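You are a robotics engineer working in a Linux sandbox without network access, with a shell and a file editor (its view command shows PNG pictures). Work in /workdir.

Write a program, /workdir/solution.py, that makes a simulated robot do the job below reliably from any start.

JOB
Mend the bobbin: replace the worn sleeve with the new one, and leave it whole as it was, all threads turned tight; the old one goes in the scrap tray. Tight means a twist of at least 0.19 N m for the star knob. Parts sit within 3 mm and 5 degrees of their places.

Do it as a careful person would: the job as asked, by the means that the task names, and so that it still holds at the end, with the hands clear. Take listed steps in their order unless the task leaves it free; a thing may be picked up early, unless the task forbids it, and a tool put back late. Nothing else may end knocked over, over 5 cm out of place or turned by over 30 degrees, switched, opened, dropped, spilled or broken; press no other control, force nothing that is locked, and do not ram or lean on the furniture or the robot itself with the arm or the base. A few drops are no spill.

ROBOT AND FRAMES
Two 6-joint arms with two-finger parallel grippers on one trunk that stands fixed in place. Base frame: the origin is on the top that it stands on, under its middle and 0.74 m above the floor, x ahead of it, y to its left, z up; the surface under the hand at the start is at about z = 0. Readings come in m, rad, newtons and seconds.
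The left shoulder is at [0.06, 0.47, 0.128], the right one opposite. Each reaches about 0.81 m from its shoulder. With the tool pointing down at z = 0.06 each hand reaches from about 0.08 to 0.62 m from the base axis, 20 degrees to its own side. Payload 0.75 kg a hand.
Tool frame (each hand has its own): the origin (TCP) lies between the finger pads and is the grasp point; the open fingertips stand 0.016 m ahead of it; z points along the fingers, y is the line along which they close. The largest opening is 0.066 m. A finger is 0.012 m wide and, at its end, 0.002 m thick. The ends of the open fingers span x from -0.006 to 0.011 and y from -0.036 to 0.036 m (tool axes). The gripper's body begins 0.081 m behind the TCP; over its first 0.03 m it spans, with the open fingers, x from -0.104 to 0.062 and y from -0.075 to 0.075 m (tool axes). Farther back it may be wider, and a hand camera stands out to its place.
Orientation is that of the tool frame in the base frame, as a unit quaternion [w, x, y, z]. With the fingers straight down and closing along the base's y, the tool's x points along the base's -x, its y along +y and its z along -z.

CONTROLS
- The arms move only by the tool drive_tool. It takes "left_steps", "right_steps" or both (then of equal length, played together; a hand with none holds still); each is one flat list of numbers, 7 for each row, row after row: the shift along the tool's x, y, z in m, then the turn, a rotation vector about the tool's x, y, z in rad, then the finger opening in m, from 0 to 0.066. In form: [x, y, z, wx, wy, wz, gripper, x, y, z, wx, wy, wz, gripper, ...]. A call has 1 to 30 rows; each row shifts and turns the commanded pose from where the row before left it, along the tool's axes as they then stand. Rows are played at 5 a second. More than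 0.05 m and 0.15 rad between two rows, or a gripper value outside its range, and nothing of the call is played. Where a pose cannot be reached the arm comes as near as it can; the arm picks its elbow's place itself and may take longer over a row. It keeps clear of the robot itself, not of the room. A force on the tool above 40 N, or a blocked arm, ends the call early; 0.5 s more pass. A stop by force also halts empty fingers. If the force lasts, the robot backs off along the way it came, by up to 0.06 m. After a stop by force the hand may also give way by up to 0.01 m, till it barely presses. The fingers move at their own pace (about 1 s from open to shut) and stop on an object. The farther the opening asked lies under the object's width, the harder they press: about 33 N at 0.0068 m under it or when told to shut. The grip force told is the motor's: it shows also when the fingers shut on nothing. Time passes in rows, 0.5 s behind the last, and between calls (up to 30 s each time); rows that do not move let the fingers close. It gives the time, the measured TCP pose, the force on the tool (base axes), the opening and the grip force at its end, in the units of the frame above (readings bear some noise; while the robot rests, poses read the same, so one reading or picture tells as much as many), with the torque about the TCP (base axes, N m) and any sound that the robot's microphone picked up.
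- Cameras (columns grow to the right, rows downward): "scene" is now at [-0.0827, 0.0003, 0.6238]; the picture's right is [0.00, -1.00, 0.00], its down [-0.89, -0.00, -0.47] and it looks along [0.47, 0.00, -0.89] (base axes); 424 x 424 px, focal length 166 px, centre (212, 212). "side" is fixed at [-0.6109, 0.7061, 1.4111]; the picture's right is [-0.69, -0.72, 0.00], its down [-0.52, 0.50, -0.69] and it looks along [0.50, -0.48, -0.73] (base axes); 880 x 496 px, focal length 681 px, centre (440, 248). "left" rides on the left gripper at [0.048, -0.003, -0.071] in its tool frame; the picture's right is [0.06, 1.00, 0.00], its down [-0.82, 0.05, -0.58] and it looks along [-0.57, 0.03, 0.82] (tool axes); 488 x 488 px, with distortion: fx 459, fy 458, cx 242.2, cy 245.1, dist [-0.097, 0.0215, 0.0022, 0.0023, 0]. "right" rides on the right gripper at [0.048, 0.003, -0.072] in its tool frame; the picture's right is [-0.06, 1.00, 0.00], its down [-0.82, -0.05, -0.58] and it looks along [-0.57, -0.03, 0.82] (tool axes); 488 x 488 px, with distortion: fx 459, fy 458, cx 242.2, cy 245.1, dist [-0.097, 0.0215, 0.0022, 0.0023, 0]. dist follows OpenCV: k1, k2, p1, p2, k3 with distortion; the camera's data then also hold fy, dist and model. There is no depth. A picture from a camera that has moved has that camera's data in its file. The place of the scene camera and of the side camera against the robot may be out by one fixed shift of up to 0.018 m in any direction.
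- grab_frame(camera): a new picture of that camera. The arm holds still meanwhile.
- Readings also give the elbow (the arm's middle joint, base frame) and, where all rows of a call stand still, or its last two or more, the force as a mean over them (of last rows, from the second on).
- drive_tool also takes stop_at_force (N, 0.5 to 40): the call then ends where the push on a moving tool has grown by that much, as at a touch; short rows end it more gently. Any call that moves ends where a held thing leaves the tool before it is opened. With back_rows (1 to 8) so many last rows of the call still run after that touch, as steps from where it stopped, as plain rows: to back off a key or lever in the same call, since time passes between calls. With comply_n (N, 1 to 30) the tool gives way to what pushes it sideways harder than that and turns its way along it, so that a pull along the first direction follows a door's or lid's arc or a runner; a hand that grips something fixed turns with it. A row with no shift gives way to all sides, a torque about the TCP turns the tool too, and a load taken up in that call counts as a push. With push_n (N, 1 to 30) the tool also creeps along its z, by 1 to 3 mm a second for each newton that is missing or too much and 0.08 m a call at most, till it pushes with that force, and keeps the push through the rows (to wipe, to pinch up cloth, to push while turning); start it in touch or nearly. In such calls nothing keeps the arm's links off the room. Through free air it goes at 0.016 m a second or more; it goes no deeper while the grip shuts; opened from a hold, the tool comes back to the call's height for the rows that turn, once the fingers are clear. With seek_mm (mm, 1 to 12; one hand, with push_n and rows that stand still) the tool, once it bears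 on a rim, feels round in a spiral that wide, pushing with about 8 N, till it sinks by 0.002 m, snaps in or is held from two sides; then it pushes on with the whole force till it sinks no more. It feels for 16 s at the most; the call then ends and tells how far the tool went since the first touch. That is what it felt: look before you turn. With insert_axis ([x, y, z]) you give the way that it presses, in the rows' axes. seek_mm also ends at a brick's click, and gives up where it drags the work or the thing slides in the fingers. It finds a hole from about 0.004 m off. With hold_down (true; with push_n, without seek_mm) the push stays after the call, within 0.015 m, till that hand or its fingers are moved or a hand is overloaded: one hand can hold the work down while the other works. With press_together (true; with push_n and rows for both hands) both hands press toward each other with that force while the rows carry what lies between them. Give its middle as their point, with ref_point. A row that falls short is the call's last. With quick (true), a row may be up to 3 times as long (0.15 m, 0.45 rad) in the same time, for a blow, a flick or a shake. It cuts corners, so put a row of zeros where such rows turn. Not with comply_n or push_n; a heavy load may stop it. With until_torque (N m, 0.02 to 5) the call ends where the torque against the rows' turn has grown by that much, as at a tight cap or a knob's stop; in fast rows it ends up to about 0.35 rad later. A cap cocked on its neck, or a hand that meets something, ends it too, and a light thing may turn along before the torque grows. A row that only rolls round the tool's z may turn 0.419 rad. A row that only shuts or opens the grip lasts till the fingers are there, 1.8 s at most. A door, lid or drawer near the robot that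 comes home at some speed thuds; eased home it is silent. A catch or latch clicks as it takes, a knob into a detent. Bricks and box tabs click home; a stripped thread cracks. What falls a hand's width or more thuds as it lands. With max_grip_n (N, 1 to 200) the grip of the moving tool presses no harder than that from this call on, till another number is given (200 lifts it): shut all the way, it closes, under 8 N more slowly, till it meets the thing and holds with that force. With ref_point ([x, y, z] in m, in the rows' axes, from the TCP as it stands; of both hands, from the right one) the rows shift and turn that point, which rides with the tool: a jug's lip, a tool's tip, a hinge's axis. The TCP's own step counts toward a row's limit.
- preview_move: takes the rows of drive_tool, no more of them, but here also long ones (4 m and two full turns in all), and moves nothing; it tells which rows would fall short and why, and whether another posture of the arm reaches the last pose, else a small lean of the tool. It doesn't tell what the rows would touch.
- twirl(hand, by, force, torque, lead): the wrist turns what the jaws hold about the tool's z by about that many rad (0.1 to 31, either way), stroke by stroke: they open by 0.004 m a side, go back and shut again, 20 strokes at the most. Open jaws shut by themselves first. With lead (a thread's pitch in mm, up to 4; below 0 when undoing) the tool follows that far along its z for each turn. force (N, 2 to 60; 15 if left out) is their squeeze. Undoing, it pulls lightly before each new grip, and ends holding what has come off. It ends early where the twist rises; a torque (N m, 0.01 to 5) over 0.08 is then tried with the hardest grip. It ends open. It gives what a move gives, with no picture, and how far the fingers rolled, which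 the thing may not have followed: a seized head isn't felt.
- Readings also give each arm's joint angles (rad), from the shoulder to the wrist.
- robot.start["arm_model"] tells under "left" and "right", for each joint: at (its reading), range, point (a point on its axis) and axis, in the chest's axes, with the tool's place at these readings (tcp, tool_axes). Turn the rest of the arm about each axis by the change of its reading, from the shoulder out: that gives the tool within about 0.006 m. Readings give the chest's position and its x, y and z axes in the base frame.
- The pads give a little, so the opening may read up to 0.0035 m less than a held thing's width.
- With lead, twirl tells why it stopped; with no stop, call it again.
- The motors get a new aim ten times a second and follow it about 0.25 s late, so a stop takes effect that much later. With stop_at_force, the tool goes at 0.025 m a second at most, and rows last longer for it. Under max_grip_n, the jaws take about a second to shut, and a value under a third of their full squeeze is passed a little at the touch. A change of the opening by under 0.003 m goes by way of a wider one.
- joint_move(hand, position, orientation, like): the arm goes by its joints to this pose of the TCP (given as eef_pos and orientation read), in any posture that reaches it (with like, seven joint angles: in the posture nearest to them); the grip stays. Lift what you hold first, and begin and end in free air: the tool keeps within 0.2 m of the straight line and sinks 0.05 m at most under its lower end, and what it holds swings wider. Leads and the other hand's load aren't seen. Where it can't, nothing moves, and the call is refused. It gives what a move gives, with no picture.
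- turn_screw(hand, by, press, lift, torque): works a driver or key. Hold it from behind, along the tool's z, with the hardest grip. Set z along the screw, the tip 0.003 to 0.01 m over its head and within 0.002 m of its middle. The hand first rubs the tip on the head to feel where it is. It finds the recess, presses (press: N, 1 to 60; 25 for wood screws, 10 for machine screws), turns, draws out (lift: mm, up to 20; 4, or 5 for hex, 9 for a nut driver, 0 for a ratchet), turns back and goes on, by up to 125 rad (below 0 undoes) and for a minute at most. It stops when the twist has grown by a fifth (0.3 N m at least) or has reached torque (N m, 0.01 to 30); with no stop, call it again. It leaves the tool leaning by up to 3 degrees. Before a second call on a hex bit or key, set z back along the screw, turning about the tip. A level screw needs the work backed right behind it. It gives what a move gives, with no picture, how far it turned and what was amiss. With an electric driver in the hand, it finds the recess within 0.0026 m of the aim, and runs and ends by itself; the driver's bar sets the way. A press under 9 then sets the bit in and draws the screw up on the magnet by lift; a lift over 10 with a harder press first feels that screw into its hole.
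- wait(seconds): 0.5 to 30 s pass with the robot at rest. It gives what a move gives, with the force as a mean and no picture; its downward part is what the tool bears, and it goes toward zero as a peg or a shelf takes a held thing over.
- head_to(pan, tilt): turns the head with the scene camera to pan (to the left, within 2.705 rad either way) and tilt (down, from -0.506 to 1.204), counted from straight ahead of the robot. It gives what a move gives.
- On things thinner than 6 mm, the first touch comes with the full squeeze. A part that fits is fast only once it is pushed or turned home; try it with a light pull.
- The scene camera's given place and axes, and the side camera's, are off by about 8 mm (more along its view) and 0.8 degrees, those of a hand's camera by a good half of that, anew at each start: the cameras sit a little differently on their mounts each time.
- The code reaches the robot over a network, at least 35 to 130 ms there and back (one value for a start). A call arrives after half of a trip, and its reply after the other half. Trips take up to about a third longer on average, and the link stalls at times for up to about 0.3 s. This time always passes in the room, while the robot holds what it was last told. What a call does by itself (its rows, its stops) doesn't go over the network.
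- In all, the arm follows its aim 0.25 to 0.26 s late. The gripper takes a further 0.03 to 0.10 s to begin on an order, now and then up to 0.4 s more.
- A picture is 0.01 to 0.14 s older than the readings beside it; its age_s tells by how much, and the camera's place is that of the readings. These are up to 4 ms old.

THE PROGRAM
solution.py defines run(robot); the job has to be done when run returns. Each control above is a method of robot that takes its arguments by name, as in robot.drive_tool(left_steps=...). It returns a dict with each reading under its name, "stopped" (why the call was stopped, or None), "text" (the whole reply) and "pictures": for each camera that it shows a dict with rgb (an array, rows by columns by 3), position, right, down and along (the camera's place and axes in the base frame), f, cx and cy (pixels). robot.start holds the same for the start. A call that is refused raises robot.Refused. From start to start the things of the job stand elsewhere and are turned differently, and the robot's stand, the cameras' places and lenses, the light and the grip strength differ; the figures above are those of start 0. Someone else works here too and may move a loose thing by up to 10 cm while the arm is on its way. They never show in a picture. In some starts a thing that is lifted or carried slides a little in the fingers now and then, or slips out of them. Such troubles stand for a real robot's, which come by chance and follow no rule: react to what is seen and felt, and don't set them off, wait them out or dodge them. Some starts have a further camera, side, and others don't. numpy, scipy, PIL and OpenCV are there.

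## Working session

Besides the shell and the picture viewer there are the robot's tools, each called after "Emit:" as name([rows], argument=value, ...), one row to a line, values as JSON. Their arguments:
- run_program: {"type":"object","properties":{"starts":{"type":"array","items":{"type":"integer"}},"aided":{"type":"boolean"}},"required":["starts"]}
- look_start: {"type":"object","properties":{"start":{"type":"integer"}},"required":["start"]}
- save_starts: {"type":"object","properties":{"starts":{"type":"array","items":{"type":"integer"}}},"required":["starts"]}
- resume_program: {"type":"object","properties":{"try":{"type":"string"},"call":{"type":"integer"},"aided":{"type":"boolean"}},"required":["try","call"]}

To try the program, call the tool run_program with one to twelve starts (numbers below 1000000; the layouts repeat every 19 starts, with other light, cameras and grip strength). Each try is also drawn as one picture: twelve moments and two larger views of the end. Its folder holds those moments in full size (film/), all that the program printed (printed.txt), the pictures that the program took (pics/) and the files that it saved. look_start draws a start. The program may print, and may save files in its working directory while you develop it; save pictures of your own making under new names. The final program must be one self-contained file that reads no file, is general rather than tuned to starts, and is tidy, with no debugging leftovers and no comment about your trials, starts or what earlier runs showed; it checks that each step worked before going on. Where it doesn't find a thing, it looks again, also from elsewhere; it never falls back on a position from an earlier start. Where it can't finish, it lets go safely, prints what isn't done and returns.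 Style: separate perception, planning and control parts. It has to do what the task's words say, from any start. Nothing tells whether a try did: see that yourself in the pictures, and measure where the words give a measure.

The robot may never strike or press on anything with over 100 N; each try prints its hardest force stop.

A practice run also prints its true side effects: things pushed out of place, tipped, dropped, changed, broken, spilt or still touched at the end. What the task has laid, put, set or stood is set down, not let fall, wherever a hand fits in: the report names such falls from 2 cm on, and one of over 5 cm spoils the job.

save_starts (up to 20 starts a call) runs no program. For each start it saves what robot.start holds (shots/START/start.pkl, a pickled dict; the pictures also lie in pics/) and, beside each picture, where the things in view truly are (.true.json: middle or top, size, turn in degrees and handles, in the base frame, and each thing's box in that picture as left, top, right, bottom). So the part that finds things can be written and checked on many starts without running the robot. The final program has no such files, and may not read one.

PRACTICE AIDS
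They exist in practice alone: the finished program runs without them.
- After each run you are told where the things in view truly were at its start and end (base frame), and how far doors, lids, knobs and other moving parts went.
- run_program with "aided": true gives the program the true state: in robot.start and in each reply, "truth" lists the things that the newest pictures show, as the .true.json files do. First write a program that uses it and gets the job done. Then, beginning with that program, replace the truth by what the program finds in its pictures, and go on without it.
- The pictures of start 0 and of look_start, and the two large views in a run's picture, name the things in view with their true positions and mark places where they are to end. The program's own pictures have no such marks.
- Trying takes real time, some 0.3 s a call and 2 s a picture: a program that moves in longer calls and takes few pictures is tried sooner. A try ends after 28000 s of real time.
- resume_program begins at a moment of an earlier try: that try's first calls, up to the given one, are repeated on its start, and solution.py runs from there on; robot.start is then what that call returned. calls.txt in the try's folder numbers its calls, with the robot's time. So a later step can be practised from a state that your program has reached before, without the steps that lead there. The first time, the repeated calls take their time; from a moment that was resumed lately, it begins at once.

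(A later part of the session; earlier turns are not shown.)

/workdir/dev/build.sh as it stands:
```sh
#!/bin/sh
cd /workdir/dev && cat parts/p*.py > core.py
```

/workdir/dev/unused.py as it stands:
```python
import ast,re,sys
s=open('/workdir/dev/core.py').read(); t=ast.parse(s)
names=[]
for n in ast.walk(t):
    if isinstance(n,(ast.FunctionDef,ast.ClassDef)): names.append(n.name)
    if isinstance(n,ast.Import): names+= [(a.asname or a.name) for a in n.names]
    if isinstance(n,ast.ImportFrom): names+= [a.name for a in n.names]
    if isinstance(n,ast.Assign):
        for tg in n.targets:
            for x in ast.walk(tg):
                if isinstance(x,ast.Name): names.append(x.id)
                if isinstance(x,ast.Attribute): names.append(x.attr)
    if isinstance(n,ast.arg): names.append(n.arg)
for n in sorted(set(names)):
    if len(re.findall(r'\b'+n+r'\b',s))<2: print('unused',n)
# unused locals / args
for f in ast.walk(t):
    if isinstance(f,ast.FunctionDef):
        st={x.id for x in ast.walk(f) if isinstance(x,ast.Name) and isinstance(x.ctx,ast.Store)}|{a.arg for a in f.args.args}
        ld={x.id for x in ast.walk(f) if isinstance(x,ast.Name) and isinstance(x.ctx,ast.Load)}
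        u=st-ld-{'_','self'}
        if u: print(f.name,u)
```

```bash
cd /workdir; ls; ls dev dev/parts; ls runs | tail -20; bash dev/build.sh; wc -l dev/core.py; awk 'length>120' dev/core.py; python3 dev/unused.py
```

```text
dev
pics
runs
shots
solution.py
start0
dev:
FG.json
G.json
__pycache__
build.sh
cal1.pkl
cal1.py
cal2.py
cal3.py
cal4.py
cal5.py
cal6.py
cal7.py
col.py
core.py
core_v1.py
edit.py
ex.py
fault.py
geo0.py
hook.py
kin.py
mont.py
parts
parts_v1
parts_v2
parts_v3
parts_v4
parts_v5
parts_v6
pl.py
rel.sh
res.py
rnd.py
sag.py
sh.sh
sup.py
t1.py
t2.py
t3.py
t4.py
t5.py
t_50.py
t_59.py
t_c2.py
t_cap.py
t_col.py
t_fit.py
t_g.py
t_id.py
t_id2.py
t_k.py
t_k2.py
t_lie.py
t_m.py
t_r.py
t_s3.py
t_survey.py
t_tan.py
t_v.py
t_z.py
tw.py
unused.py
vis.py
wrap.py

dev/parts:
p0_base.py
p1_vision.py
p2_belief.py
p3_survey.py
p4_plan.py
p5_control.py
p6_job.py
035_start51
036_start46
037_start41
038_start50
039_start43
040_start52
040_start53
040_start54
040_start55
040_start56
040_start57
040_start58
040_start59
040_start60
040_start61
040_start62
040_start63
041_start53
042_start59
043_start61
1945 dev/core.py
```

```bash
cd /workdir; cp -r dev/parts dev/parts_v7; sed -n 1,520p dev/core.py
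```

```text
"""Mends the sanding bobbin: knob off, worn sleeve into the tray, new sleeve on, knob tight.

Perception fits the parts' outlines to the pictures and keeps one Kalman estimate of the parts
and of the arms' own errors. Planning picks postures and ways that keep clear of the room.
Control drives the soft joints. The job ties them together and checks every step.
"""
from collections import Counter
from contextlib import suppress
from functools import partial
from itertools import product
from types import SimpleNamespace

import cv2
import numpy as np
from scipy.spatial.transform import Rotation

HANDS = ('left', 'right')
UP = np.array([0.0, 0.0, 1.0])
WIDE_OPEN = 0.066

# Sizes in metres. Each thing's frame lies in the middle of its underside, z up.
PLATE = (0.0504, 0.0655, 0.014)
COLLAR_R, COLLAR_TOP = 0.029, 0.030
DRUM_R, CHAMFER_FOOT, CHAMFER_R, DRUM_TOP = 0.025, 0.116, 0.0228, 0.119
STUD_R, STUD_TIP_R, STUD_TOP = 0.0049, 0.004, 0.133
PITCH, THREAD_START = 0.0015, 0.128
SLEEVE_R, BORE_R, SLEEVE_H = 0.0276, 0.0256, 0.088
FLANGE_R, FLANGE_FOOT, FLANGE_H, HOLE_R, NECK_R, NECK_TOP = 0.0271, 0.0006, 0.0037, 0.006, 0.0115, 0.0175
STAR_R, STAR_LOBE, STAR_FOOT, STAR_EDGE, KNOB_H = 0.0201, 0.0019, 0.0205, 0.0298, 0.0329
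TRAY, TRAY_FLOOR = (0.060, 0.075, 0.035), 0.004
CLEATS = (0.073, 0.088, 0.015)
LEAFLET_HALF, LEAFLET_DEPTH, LEAFLET_LEAN, LEAFLET_H = 0.21, 0.193, 0.125, 0.265

# Rounded boxes (half x, half y, corner radius, height) that cover each thing. The tray is hollow.
BULK = {'stand': ((*CLEATS[:2], 0, CLEATS[2]), (0, 0, COLLAR_R, STUD_TOP)), 'tray': ((*TRAY[:2], 0, TRAY[2]),),
        'worn': ((0, 0, SLEEVE_R, SLEEVE_H),), 'new': ((0, 0, SLEEVE_R, SLEEVE_H),),
        'knob': ((0, 0, FLANGE_R, KNOB_H),)}
TITLE = {'stand': 'bobbin stand', 'tray': 'scrap tray', 'knob': 'star knob', 'worn': 'worn sleeve',
         'new': 'new sleeve'}
SMALL_PARTS = ('knob', 'worn', 'new')
MIDDLE = {'stand': 0.0, 'tray': 0.0, 'knob': KNOB_H / 2, 'worn': SLEEVE_H / 2, 'new': SLEEVE_H / 2}


class Trouble(Exception):
    """A step did not work out."""


# =================================================================================================
# Geometry
# =================================================================================================

def frame(turn=np.eye(3), place=(0, 0, 0)):
    pose = np.eye(4)
    pose[:3, :3], pose[:3, 3] = turn, place
    return pose


def shift(x=0.0, y=0.0, z=0.0):
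    return frame(place=(x, y, z))


def rot(vector):
    return cv2.Rodrigues(np.asarray(vector, float))[0]


def rotvec(matrix):
    return Rotation.from_matrix(matrix).as_rotvec()


def spin(angle):
    return frame(rot(UP * angle))


def tip(degrees):
    return frame(rot([0, np.radians(degrees), 0]))


def twist(six):
    return frame(rot(six[3:]), six[:3])


def inv(pose):
    return frame(pose[:3, :3].T, -pose[:3, :3].T @ pose[:3, 3])


def apply(pose, points):
    return points @ pose[:3, :3].T + pose[:3, 3]


def adjoint(pose):
    turn = pose[:3, :3]
    return np.block([[turn, np.cross(pose[:3, 3], turn.T).T], [np.zeros((3, 3)), turn]])


def unit(vectors):
    return vectors / np.maximum(np.linalg.norm(vectors, axis=-1, keepdims=True), 1e-12)


def circle(count):
    angle = np.arange(count) * 2 * np.pi / count
    return np.stack([np.cos(angle), np.sin(angle), 0 * angle], 1)


def lean(pose):
    """The angle between a frame's z axis and its parent's."""
    return np.arccos(np.clip(pose[2, 2], -1, 1))


def lying(pose):
    return lean(pose) > 0.7


def heading(pose):
    return np.arctan2(pose[1, 0], pose[0, 0])


def headed(pose, angle):
    """The pose turned about its own z axis so that its x axis heads this way in the room."""
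    return pose @ spin(angle - heading(pose))


def wrap(angle):
    return (angle + np.pi) % (2 * np.pi) - np.pi


def axes_frame(columns, place):
    u, _, vt = np.linalg.svd(np.array(columns, float).T)
    return frame(u @ vt, place)


class Chain:
    """The kinematics of one arm."""

    def __init__(self, start, hand):
        model = start['arm_model'][hand]
        chest = axes_frame(start['chest axes'], start['chest position'])
        self.moving = [i for i, (low, high) in enumerate(model['range']) if high > low]
        self.start = np.array(model['at'])[self.moving]
        self.low, self.high = np.array(model['range'])[self.moving].T
        self.points = apply(chest, np.array(model['point'])[self.moving])
        self.axes = unit(np.array(model['axis'])[self.moving] @ chest[:3, :3].T)
        self.start_tool = chest @ axes_frame(model['tool_axes'], model['tcp'])
        self.shoulder = self.points[1]

    def links(self, joints):
        """The tool's pose, and a point and the direction of each joint's axis."""
        pose, points, axes = np.eye(4), [], []
        for point, axis, angle in zip(self.points, self.axes, joints - self.start):
            points.append(apply(pose, point))
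            axes.append(pose[:3, :3] @ axis)
            turn = rot(axis * angle)
            pose = pose @ frame(turn, point - turn @ point)
        return pose @ self.start_tool, np.array(points), np.array(axes)

    def tool(self, joints):
        return self.links(joints)[0]

    def solve(self, goal, seed):
        """The joint angles near the seed that put the tool at the goal, or None."""
        joints = np.array(seed, float)
        for _ in range(30):
            pose, points, axes = self.links(joints)
            miss = np.r_[goal[:3, 3] - pose[:3, 3], rotvec(goal[:3, :3] @ pose[:3, :3].T)]
            if np.abs(miss).max() < 3e-5:
                return joints
            rates = np.vstack([np.cross(axes, pose[:3, 3] - points).T, axes.T])
            step = np.linalg.solve(rates.T @ rates + 1e-5 * np.eye(6), rates.T @ miss)
            joints = joints + step * min(1, 0.5 / np.abs(step).max())
        return None

    def margin(self, joints):
        """How far a posture is from the joints' ends and from a stretched elbow or wrist."""
        _, points, _ = self.links(joints)
        upper, fore = unit(points[2] - points[1]), unit(points[4] - points[2])
        bend = np.arccos(np.clip(upper @ fore, -1, 1))
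        return min((joints - self.low).min(), (self.high - joints).min(), bend - 0.3,
                   joints[4] - 0.15)


# =================================================================================================
# Perception: pictures, outlines and the fit between them
# =================================================================================================

# The kinds of edge, named after the colour inside, and how red, green and blue change outwards.
BLUE, DARK, RED, TAN, YELLOW, LIGHT, ANY, UNSEEN = 0, 1, 2, 3, 4, 5, 6, -1
CONTRAST = np.array([[1, 0, -1], [0.5, 0.5, 0.5], [-1.4, 1, 0.4], [-1.6, 0.2, 1.4], [-0.5, -0.5, 1],
                     [-0.5, -0.5, -0.5], [0, 0, 0]], np.float32)
TAN_TO_YELLOW = np.array([-0.8, 1.6, -1.0], np.float32)
DIRECTIONS = circle(12)[:, :2].astype(np.float32)

# One finger in the tool frame: the corners of its tip and the edges that run back from them.
FINGER_TIP = np.array([[-0.0007, 0, 0.016], [0.0092, 0, 0.016], [0.0092, 0.002, 0.016]])
FINGER_EDGE = np.array([[-0.361, 0.1, -1], [0.2, 0.434, -1]])


def edge_answer(change, kind):
    """How well changes of colour suit these kinds of edge. Tan may border on the yellow tray too."""
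    answer = (change * CONTRAST[kind]).sum(-1) + (kind == ANY) * 0.7 * np.linalg.norm(change, axis=-1)
    return np.where(kind == TAN, np.maximum(answer, change @ TAN_TO_YELLOW), answer)


def edge_strength(answer, colour, half):
    """An answer as a share of a clear edge; half is the contrast that counts half."""
    contrast = (answer.clip(0) / (colour.mean(-1) + 0.25)) ** 2
    return contrast / (contrast + half ** 2)


class View:
    """A picture, freed of lens distortion and colour cast."""

    def __init__(self, picture, camera):
        self.camera = camera
        self.focal = np.array([picture['f'], picture.get('fy', picture['f'])], float)
        self.centre = np.array([picture['cx'], picture['cy']], float)
        self.given = axes_frame([picture[k] for k in ('right', 'down', 'along')], picture['position'])
        self.raw = np.asarray(picture['rgb']).astype(np.float32)
        self.size = np.array(self.raw.shape[1::-1])
        if 'dist' in picture:
            lens = np.eye(3)
            lens[[0, 1], [0, 1]], lens[:2, 2] = self.focal, self.centre
            maps = cv2.initUndistortRectifyMap(lens, np.array(picture['dist'], float), None, lens,
                                               tuple(self.size.tolist()), cv2.CV_32FC1)
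            self.raw = cv2.remap(self.raw, *maps, cv2.INTER_CUBIC, borderMode=cv2.BORDER_REPLICATE)
        light = self.raw.mean(2)
        self.balance(np.median(self.raw[light >= np.percentile(light, 55)], 0))
        self.hidden = np.zeros(light.shape, np.uint8)

    def balance(self, neutral):
        self.rgb = cv2.GaussianBlur(self.raw / np.maximum(neutral, 1).astype(np.float32), (0, 0), 0.7)
        self.slopes, self.edge_maps = [np.gradient(self.rgb, axis=axis) for axis in (1, 0)], {}

    def edge_map(self, kind, direction):
        """The strength of the edges of one kind that face one of the DIRECTIONS."""
        if (kind, direction) not in self.edge_maps:
            x, y = DIRECTIONS[direction]
            across, along = x * self.slopes[0] + y * self.slopes[1], x * self.slopes[1] - y * self.slopes[0]
            answer = edge_answer(across, kind) - abs(edge_answer(along, kind))
            self.edge_maps[kind, direction] = edge_strength(answer, self.rgb, 0.035).astype(np.float32)
        return self.edge_maps[kind, direction] * (self.hidden == 0)

    def project(self, points):
        return points[..., :2] / np.maximum(points[..., 2:], 1e-3) * self.focal + self.centre

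    def sample(self, image, pixels):
        """The image's values at the pixels, and zero outside it."""
        whole = np.round(pixels).astype(int)
        inside = ((whole >= 2) & (whole < self.size - 2)).all(-1)
        whole = np.clip(whole, 0, self.size - 1)
        return (image[whole[..., 1], whole[..., 0]].T * inside.T).T

    def usable(self, pixels):
        return self.sample(self.hidden == 0, pixels)

    def hide_fingers(self, tool, opening):
        """Masks the camera's own fingers; tool is the tool's pose in the camera's frame."""
        self.hidden[:] = 0
        for side in (-1, 1):
            tip = (FINGER_TIP + [0, opening / 2, 0]) * [1, side, 1]
            back = tip[::2] + FINGER_EDGE * [1, side, 1] * [[0.095], [0.065]]
            corners = self.project(apply(tool, np.vstack([tip, back[::-1]])))
            cv2.fillPoly(self.hidden, [np.round(corners).astype(np.int32)], 1)
        self.hidden = cv2.dilate(self.hidden, np.ones((11, 11), np.uint8))


class Outline:
    """Samples of the edges of one thing as seen from an eye, and the tubes that it fills."""

    def __init__(self, eye):
        self.eye, self.edges, self.tubes = eye, [], []

    def add(self, points, along, outward, kind):
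        self.edges.append((points, np.broadcast_to(along, points.shape),
                           np.broadcast_to(outward, points.shape), np.broadcast_to(kind, len(points))))

    def corner(self, points, along, face_a, face_b, kind, crease=UNSEEN):
        """An edge between two faces: a contour where one of them shows, a crease where both do."""
        shown = sum(((self.eye - points) * face).sum(1) > 0 for face in (face_a, face_b))
        self.add(points, along, face_a + face_b, np.array([UNSEEN, kind, crease])[shown])

    def ring(self, radius, z, up, kind, crease=UNSEEN, count=48, inner=False):
        ray = circle(count)
        self.corner(ray * radius + UP * z, np.cross(UP, ray), -ray if inner else ray, UP * up, kind, crease)

    def sides(self, radius, low, high, kind, count):
        distance = np.hypot(*self.eye[:2])
        heights = low + (high - low) * (np.arange(count) + 0.5) / count
        for side in (-1, 1):
            angle = np.arctan2(self.eye[1], self.eye[0]) + side * np.arccos(min(1, radius / distance))
            ray = np.array([np.cos(angle), np.sin(angle), 0])
            self.add(ray * radius + heights[:, None] * UP, UP, ray,
                     kind if distance > 1.1 * radius else UNSEEN)

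    def rectangle(self, half_x, half_y, z, up, kind, count):
        for outward in circle(4):
            along = np.cross(UP, outward)
            spread = np.linspace(-0.92, 0.92, count)[:, None]
            self.corner((outward + along * spread) * [half_x, half_y, 0] + UP * z, along, outward,
                        UP * up, kind)

    def tube(self, radius, low, high, bore=0.0, middle=(0, 0)):
        self.tubes.append((radius - 3e-4, bore + 3e-4 if bore else 0, low, high, np.r_[middle, 0]))

    def hides(self, points):
        """Which of the points lie behind this thing."""
        hit = np.zeros(len(points), bool)
        way = points - self.eye
        rise = np.where(abs(way[:, 2]) < 1e-9, 1e-9, way[:, 2])
        for radius, bore, low, high, middle in self.tubes:
            eye = self.eye - middle
            ends = np.sort([(low - eye[2]) / rise, (high - eye[2]) / rise], 0).clip(0, 1)
            closest = (-(way[:, :2] @ eye[:2]) / np.maximum((way[:, :2] ** 2).sum(1), 1e-12)).clip(*ends)
            off = np.linalg.norm(eye[:2] + np.vstack([closest, ends])[..., None] * way[:, :2], axis=2)
            hit |= (ends[0] < ends[1]) & (off[0] < radius) & (off[1:].max(0) > bore)
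        return hit


def draw_stand(shape):
    shape.rectangle(*PLATE, 1, BLUE, 26)
    shape.ring(COLLAR_R, COLLAR_TOP - 0.0014, 1, ANY, ANY, 40)
    shape.sides(DRUM_R, COLLAR_TOP, CHAMFER_FOOT, DARK, 22)
    ray = circle(40)
    bevel = unit(ray * (DRUM_TOP - CHAMFER_FOOT) + UP * (DRUM_R - CHAMFER_R))
    shape.corner(ray * DRUM_R + UP * CHAMFER_FOOT, np.cross(UP, ray), ray, bevel, DARK)
    shape.corner(ray * CHAMFER_R + UP * DRUM_TOP, np.cross(UP, ray), bevel, UP, DARK)
    shape.sides(STUD_R, DRUM_TOP, STUD_TOP - 0.002, ANY, 6)
    shape.ring(STUD_TIP_R, STUD_TOP, 1, LIGHT, ANY, 32)
    shape.tube(COLLAR_R, COLLAR_TOP - 0.005, COLLAR_TOP - 0.002)
    shape.tube(DRUM_R, COLLAR_TOP, CHAMFER_FOOT)
    shape.tube(CHAMFER_R, CHAMFER_FOOT, DRUM_TOP)
    shape.tube(STUD_TIP_R, DRUM_TOP, STUD_TOP - 1e-4)


def draw_sleeve(shape, kind):
    shape.sides(SLEEVE_R, 0, SLEEVE_H, kind, 22)
    for z, up in ((0, -1), (SLEEVE_H, 1)):
        shape.ring(SLEEVE_R, z, up, ANY if up > 0 else kind, ANY if kind == RED else UNSEEN)
        shape.ring(BORE_R, z, up, ANY, LIGHT, inner=True)
    shape.tube(SLEEVE_R, 2e-4, SLEEVE_H - 2e-4, BORE_R)


def draw_knob(shape):
    from_side = np.hypot(*shape.eye[:2]) > 2 * (shape.eye[2] - STAR_FOOT)
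    ray = circle(72)
    angle = np.arctan2(ray[:, 1:2], ray[:, :1])
    radius = STAR_R + STAR_LOBE * np.cos(6 * angle)
    along = unit(np.cross(UP, ray) * radius - ray * 6 * STAR_LOBE * np.sin(6 * angle))
    outward = np.cross(along, UP)
    bevel, under = unit(outward + UP), unit(outward - UP) if from_side else -UP
    shape.ring(FLANGE_R, FLANGE_H, 1, ANY, ANY if from_side else LIGHT, 60)
    shape.corner(ray * radius + UP * STAR_FOOT, along, outward, under, ANY)
    shape.corner(ray * radius + UP * STAR_EDGE, along, outward, bevel, DARK, UNSEEN if from_side else DARK)
    shape.corner(ray * radius * 0.85 + UP * KNOB_H, along, bevel, UP, DARK)
    if from_side:
        shape.ring(FLANGE_R, FLANGE_FOOT, -1, ANY, ANY, 60)
        shape.sides(NECK_R, FLANGE_H, NECK_TOP, ANY, 6)
        shape.tube(NECK_R, FLANGE_H, STAR_FOOT)
        shape.corner(ray * radius * 0.85 + UP * NECK_TOP, along, under, -UP, DARK)
        facing = ((shape.eye - ray * radius) * outward).sum(1) > 0
        for index in np.flatnonzero(facing != np.roll(facing, 1)):
            heights = np.linspace(STAR_FOOT + 0.002, STAR_EDGE, 6)[:, None]
            shape.add(ray[index] * radius[index] + UP * heights, UP, outward[index], DARK)
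    if shape.eye[2] < -0.5 * np.hypot(*shape.eye[:2]):
        shape.ring(HOLE_R, FLANGE_FOOT, -1, LIGHT, LIGHT, 20, inner=True)
    shape.tube(FLANGE_R, FLANGE_FOOT + 1e-4, FLANGE_H - 1e-4)
    shape.tube(STAR_R - STAR_LOBE, STAR_FOOT, STAR_EDGE)
    for lobe in circle(6):
        shape.tube(0.0063, STAR_FOOT, STAR_EDGE, middle=lobe[:2] * (STAR_R + STAR_LOBE - 0.0063))


def draw_tray(shape):
    shape.rectangle(*TRAY, 1, YELLOW, 26)
    shape.rectangle(*TRAY[:2], 0, -1, YELLOW, 26)


def draw_fingers(shape, opening):
    for side in (-1, 1):
        near, far, rear = (FINGER_TIP + [0, opening / 2, 0]) * [1, side, 1]
        inner, outer = FINGER_EDGE * [1, side, 1]
        for first, span, outward, count in ((near, inner * 0.045, (-1, -side, 0), 24),
                                            (far, near - far, (0, -side, 1), 12),
                                            (rear, outer * 0.018, (1, 0.2 * side, 0.3), 16)):
            part = (np.arange(count)[:, None] + 0.7) / (count + 0.4)
            shape.add(first + part * span, unit(span), np.array(outward, float), DARK)


DRAWINGS = {'stand': draw_stand, 'knob': draw_knob, 'tray': draw_tray,
            'worn': lambda shape: draw_sleeve(shape, TAN), 'new': lambda shape: draw_sleeve(shape, RED)}


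class Matcher:
    """Fits the outlines of some things to the edges in a view.

    things maps a name to its pose in the camera's frame and its drawing. Those in names are
    fitted, each by a small twist in its own frame; the others only hide what is behind them.
    The twists are basis @ u, where u has a unit normal prior.
    """

    def __init__(self, view, things, names, basis):
        self.view, self.things, self.names, self.basis = view, things, names, basis

    def predict(self, u):
        """The visible samples: local point, pixel, outward normal, kind, owner, and pixels moved per unit of u."""
        twists = dict(zip(self.names, (self.basis @ u).reshape(-1, 6)))
        shapes = {}
        for name, (pose, draw) in self.things.items():
            pose = pose @ twist(twists[name]) if name in twists else pose
            shapes[name] = pose, Outline(inv(pose)[:3, 3])
            draw(shapes[name][1])
        parts = []
        for index, name in enumerate(self.names):
            pose, shape = shapes[name]
            local, along, outward, kind = (np.concatenate(column) for column in zip(*shape.edges))
            points, probes = apply(pose, local), apply(pose, local + outward * 2e-4)
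            pixel = self.view.project(points)
            normal = unit(self.view.project(apply(pose, local + along * 1e-4)) - pixel)[:, ::-1] * [1, -1]
            normal *= np.where(((self.view.project(probes) - pixel) * normal).sum(1) < 0, -1, 1)[:, None]
            seen = (kind != UNSEEN) & (points[:, 2] > 0.02) & self.view.usable(pixel)
            for other_pose, other in shapes.values():
                seen[seen] = ~other.hides(apply(inv(other_pose), probes[seen]))
            local, points, normal = local[seen], points[seen], normal[seen]
            slope = normal * self.view.focal / points[:, 2:]
            slope = np.c_[slope, -(slope * points[:, :2]).sum(1) / points[:, 2]] @ pose[:3, :3]
            rates = np.c_[slope, np.cross(local, slope)] @ self.basis[6 * index:6 * index + 6]
            parts.append((local, pixel[seen], normal, kind[seen], np.full(seen.sum(), index), rates))
        return self.gather(parts)

    @staticmethod
    def gather(parts):
        fields = (np.concatenate(column) for column in zip(*parts))
        return SimpleNamespace(**dict(zip(('local', 'pixel', 'normal', 'kind', 'owner', 'rates'), fields)))

    def edges_across(self, samples, reach):
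        """Along each sample's normal: the place and strength of the best edges of its kind."""
        steps = np.arange(-reach - 2, reach + 3)
        line = (samples.pixel[:, None] + samples.normal[:, None] * steps[:, None]).astype(np.float32)
        aside = (samples.normal[:, None, ::-1] * [1, -1]).astype(np.float32)
        colour = sum(cv2.remap(self.view.rgb, line + aside * k, None, cv2.INTER_LINEAR,
                               borderMode=cv2.BORDER_REPLICATE) for k in (-1, 0, 1)) / 3
        answer = edge_answer((colour[:, 2:] - colour[:, :-2]) / 2, samples.kind[:, None])
        before, here, after = answer[:, :-2], answer[:, 1:-1], answer[:, 2:]
        peak = (here > before) & (here >= after) & (here > 0.008) & self.view.usable(line[:, 2:-2])
        place = steps[2:-2] + peak * 0.5 * (before - after) / np.minimum(before - 2 * here + after, -1e-9)
        strength = peak * edge_strength(here, colour[:, 2:-2], 0.035)
        best = np.argsort(-strength, 1)[:, :6]
        return np.take_along_axis(place, best, 1), np.take_along_axis(strength, best, 1)

    def climb(self, samples, reach, widths, prior_offset, steps):
        """Moves each trial step to the nearest best fit, under ever narrower kernels."""
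        place, strength = self.edges_across(samples, reach)
        rates, grid = samples.rates, np.arange(-2 * reach, 2 * reach + 1) / 2
        rows, size = np.arange(len(rates)), rates.shape[1]
        products = (rates[:, :, None] * rates[:, None]).reshape(len(rates), -1)
        for width in widths:
            pull = strength[:, None] * np.exp(-0.5 * ((grid[:, None] - place[:, None]) / width) ** 2)
            score, target = pull.max(2), np.take_along_axis(place, pull.argmax(2), 1)
            variance = (3 * width) ** 2
            for _ in range(4):
                cell = np.round((steps @ rates.T + reach) * 2).astype(int)
                inside = (cell >= 0) & (cell < len(grid))
                cell = cell.clip(0, len(grid) - 1)
                weight = score[rows, cell] * inside
                information = (weight @ products).reshape(-1, size, size) / variance + np.eye(size)
                drive = (weight * target[rows, cell]) @ rates / variance - prior_offset
                steps = np.linalg.solve(information, drive[..., None])[..., 0]
        merit = (weight - 0.3).sum(1) - ((prior_offset + steps) ** 2).sum(1)
        best = merit.argmax()
        return SimpleNamespace(u=prior_offset + steps[best], weight=weight[best], merit=merit[best],
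                               information=information[best], samples=samples)

    def refine(self, u):
        """Climbs to the best fit near u."""
        random = np.random.default_rng(0)
        for reach, widths, trials in ((12, (2.5, 1.5, 1), 60), (5, (1,), 0), (5, (0.8,), 0)):
            samples = self.predict(u)
            if len(samples.pixel) < 25:
                return None
            stiffness = samples.rates.T @ samples.rates / len(samples.rates) / (reach / 5) ** 2
            scatter = np.linalg.cholesky(np.linalg.inv(stiffness + np.eye(len(u))))
            steps = np.vstack([0 * u, random.normal(size=(trials, len(u))) @ scatter.T])
            fit = self.climb(samples, reach, widths, u, steps)
            u = fit.u
        fit.support = fit.weight.mean()
        return fit

    def pixels_at(self, samples, draws):
        """Where the samples lie in the picture under each of many values of u."""
        twists = (draws @ self.basis.T).reshape(len(draws), -1, 6)
        points = np.zeros((len(draws), len(samples.local), 3))
        for index, name in enumerate(self.names):
            own, turns = samples.owner == index, Rotation.from_rotvec(twists[:, index, 3:]).as_matrix()
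            moved = samples.local[own] @ turns.transpose(0, 2, 1) + twists[:, index, None, :3]
            points[:, own] = apply(self.things[name][0], moved)
        return self.view.project(points)

    def breed(self, samples, draws, width, random):
        """Evolves draws of u on maps of the edges that are blurred to a width. Gives the best first."""
        facing = (samples.normal @ DIRECTIONS.T).argmax(1)
        keys, layer = np.unique(np.c_[samples.kind, facing], axis=0, return_inverse=True)
        cell = int(width / 1.5) + 1
        maps = [cv2.dilate(self.view.edge_map(*key), np.ones((2 * cell - 1,) * 2)) for key in keys.tolist()]
        maps = [cv2.GaussianBlur(image[::cell, ::cell], (0, 0), 0.7 * width / cell) for image in maps]
        maps = np.pad(maps, [(0, 0), (1, 1), (1, 1)])

        def cost(draws):
            cells = (self.pixels_at(samples, draws) / cell + 1.5).clip(0, maps.shape[-1] - 1).astype(int)
            return 0.5 * (draws ** 2).sum(1) - maps[layer.ravel(), cells[..., 1], cells[..., 0]].sum(1)

        costs = cost(draws)
        draws, costs = draws[np.argsort(costs)[:200]], np.sort(costs)[:200]
        for _ in range(12):
            apart = random.permutation(draws) - random.permutation(draws)
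            offspring = draws + apart * random.uniform(0, 1, (len(draws), 1)) ** 2
            offered = cost(offspring)
            draws, costs = np.where((offered < costs)[:, None], offspring, draws), np.minimum(offered, costs)
        return draws[np.argsort(costs)]

    def search(self, spread):
        """A few unlike values of u that are worth refining, where the prior spreads over many pixels."""
        random, size = np.random.default_rng(0), self.basis.shape[1]
        probes = random.normal(size=(3, size))
```

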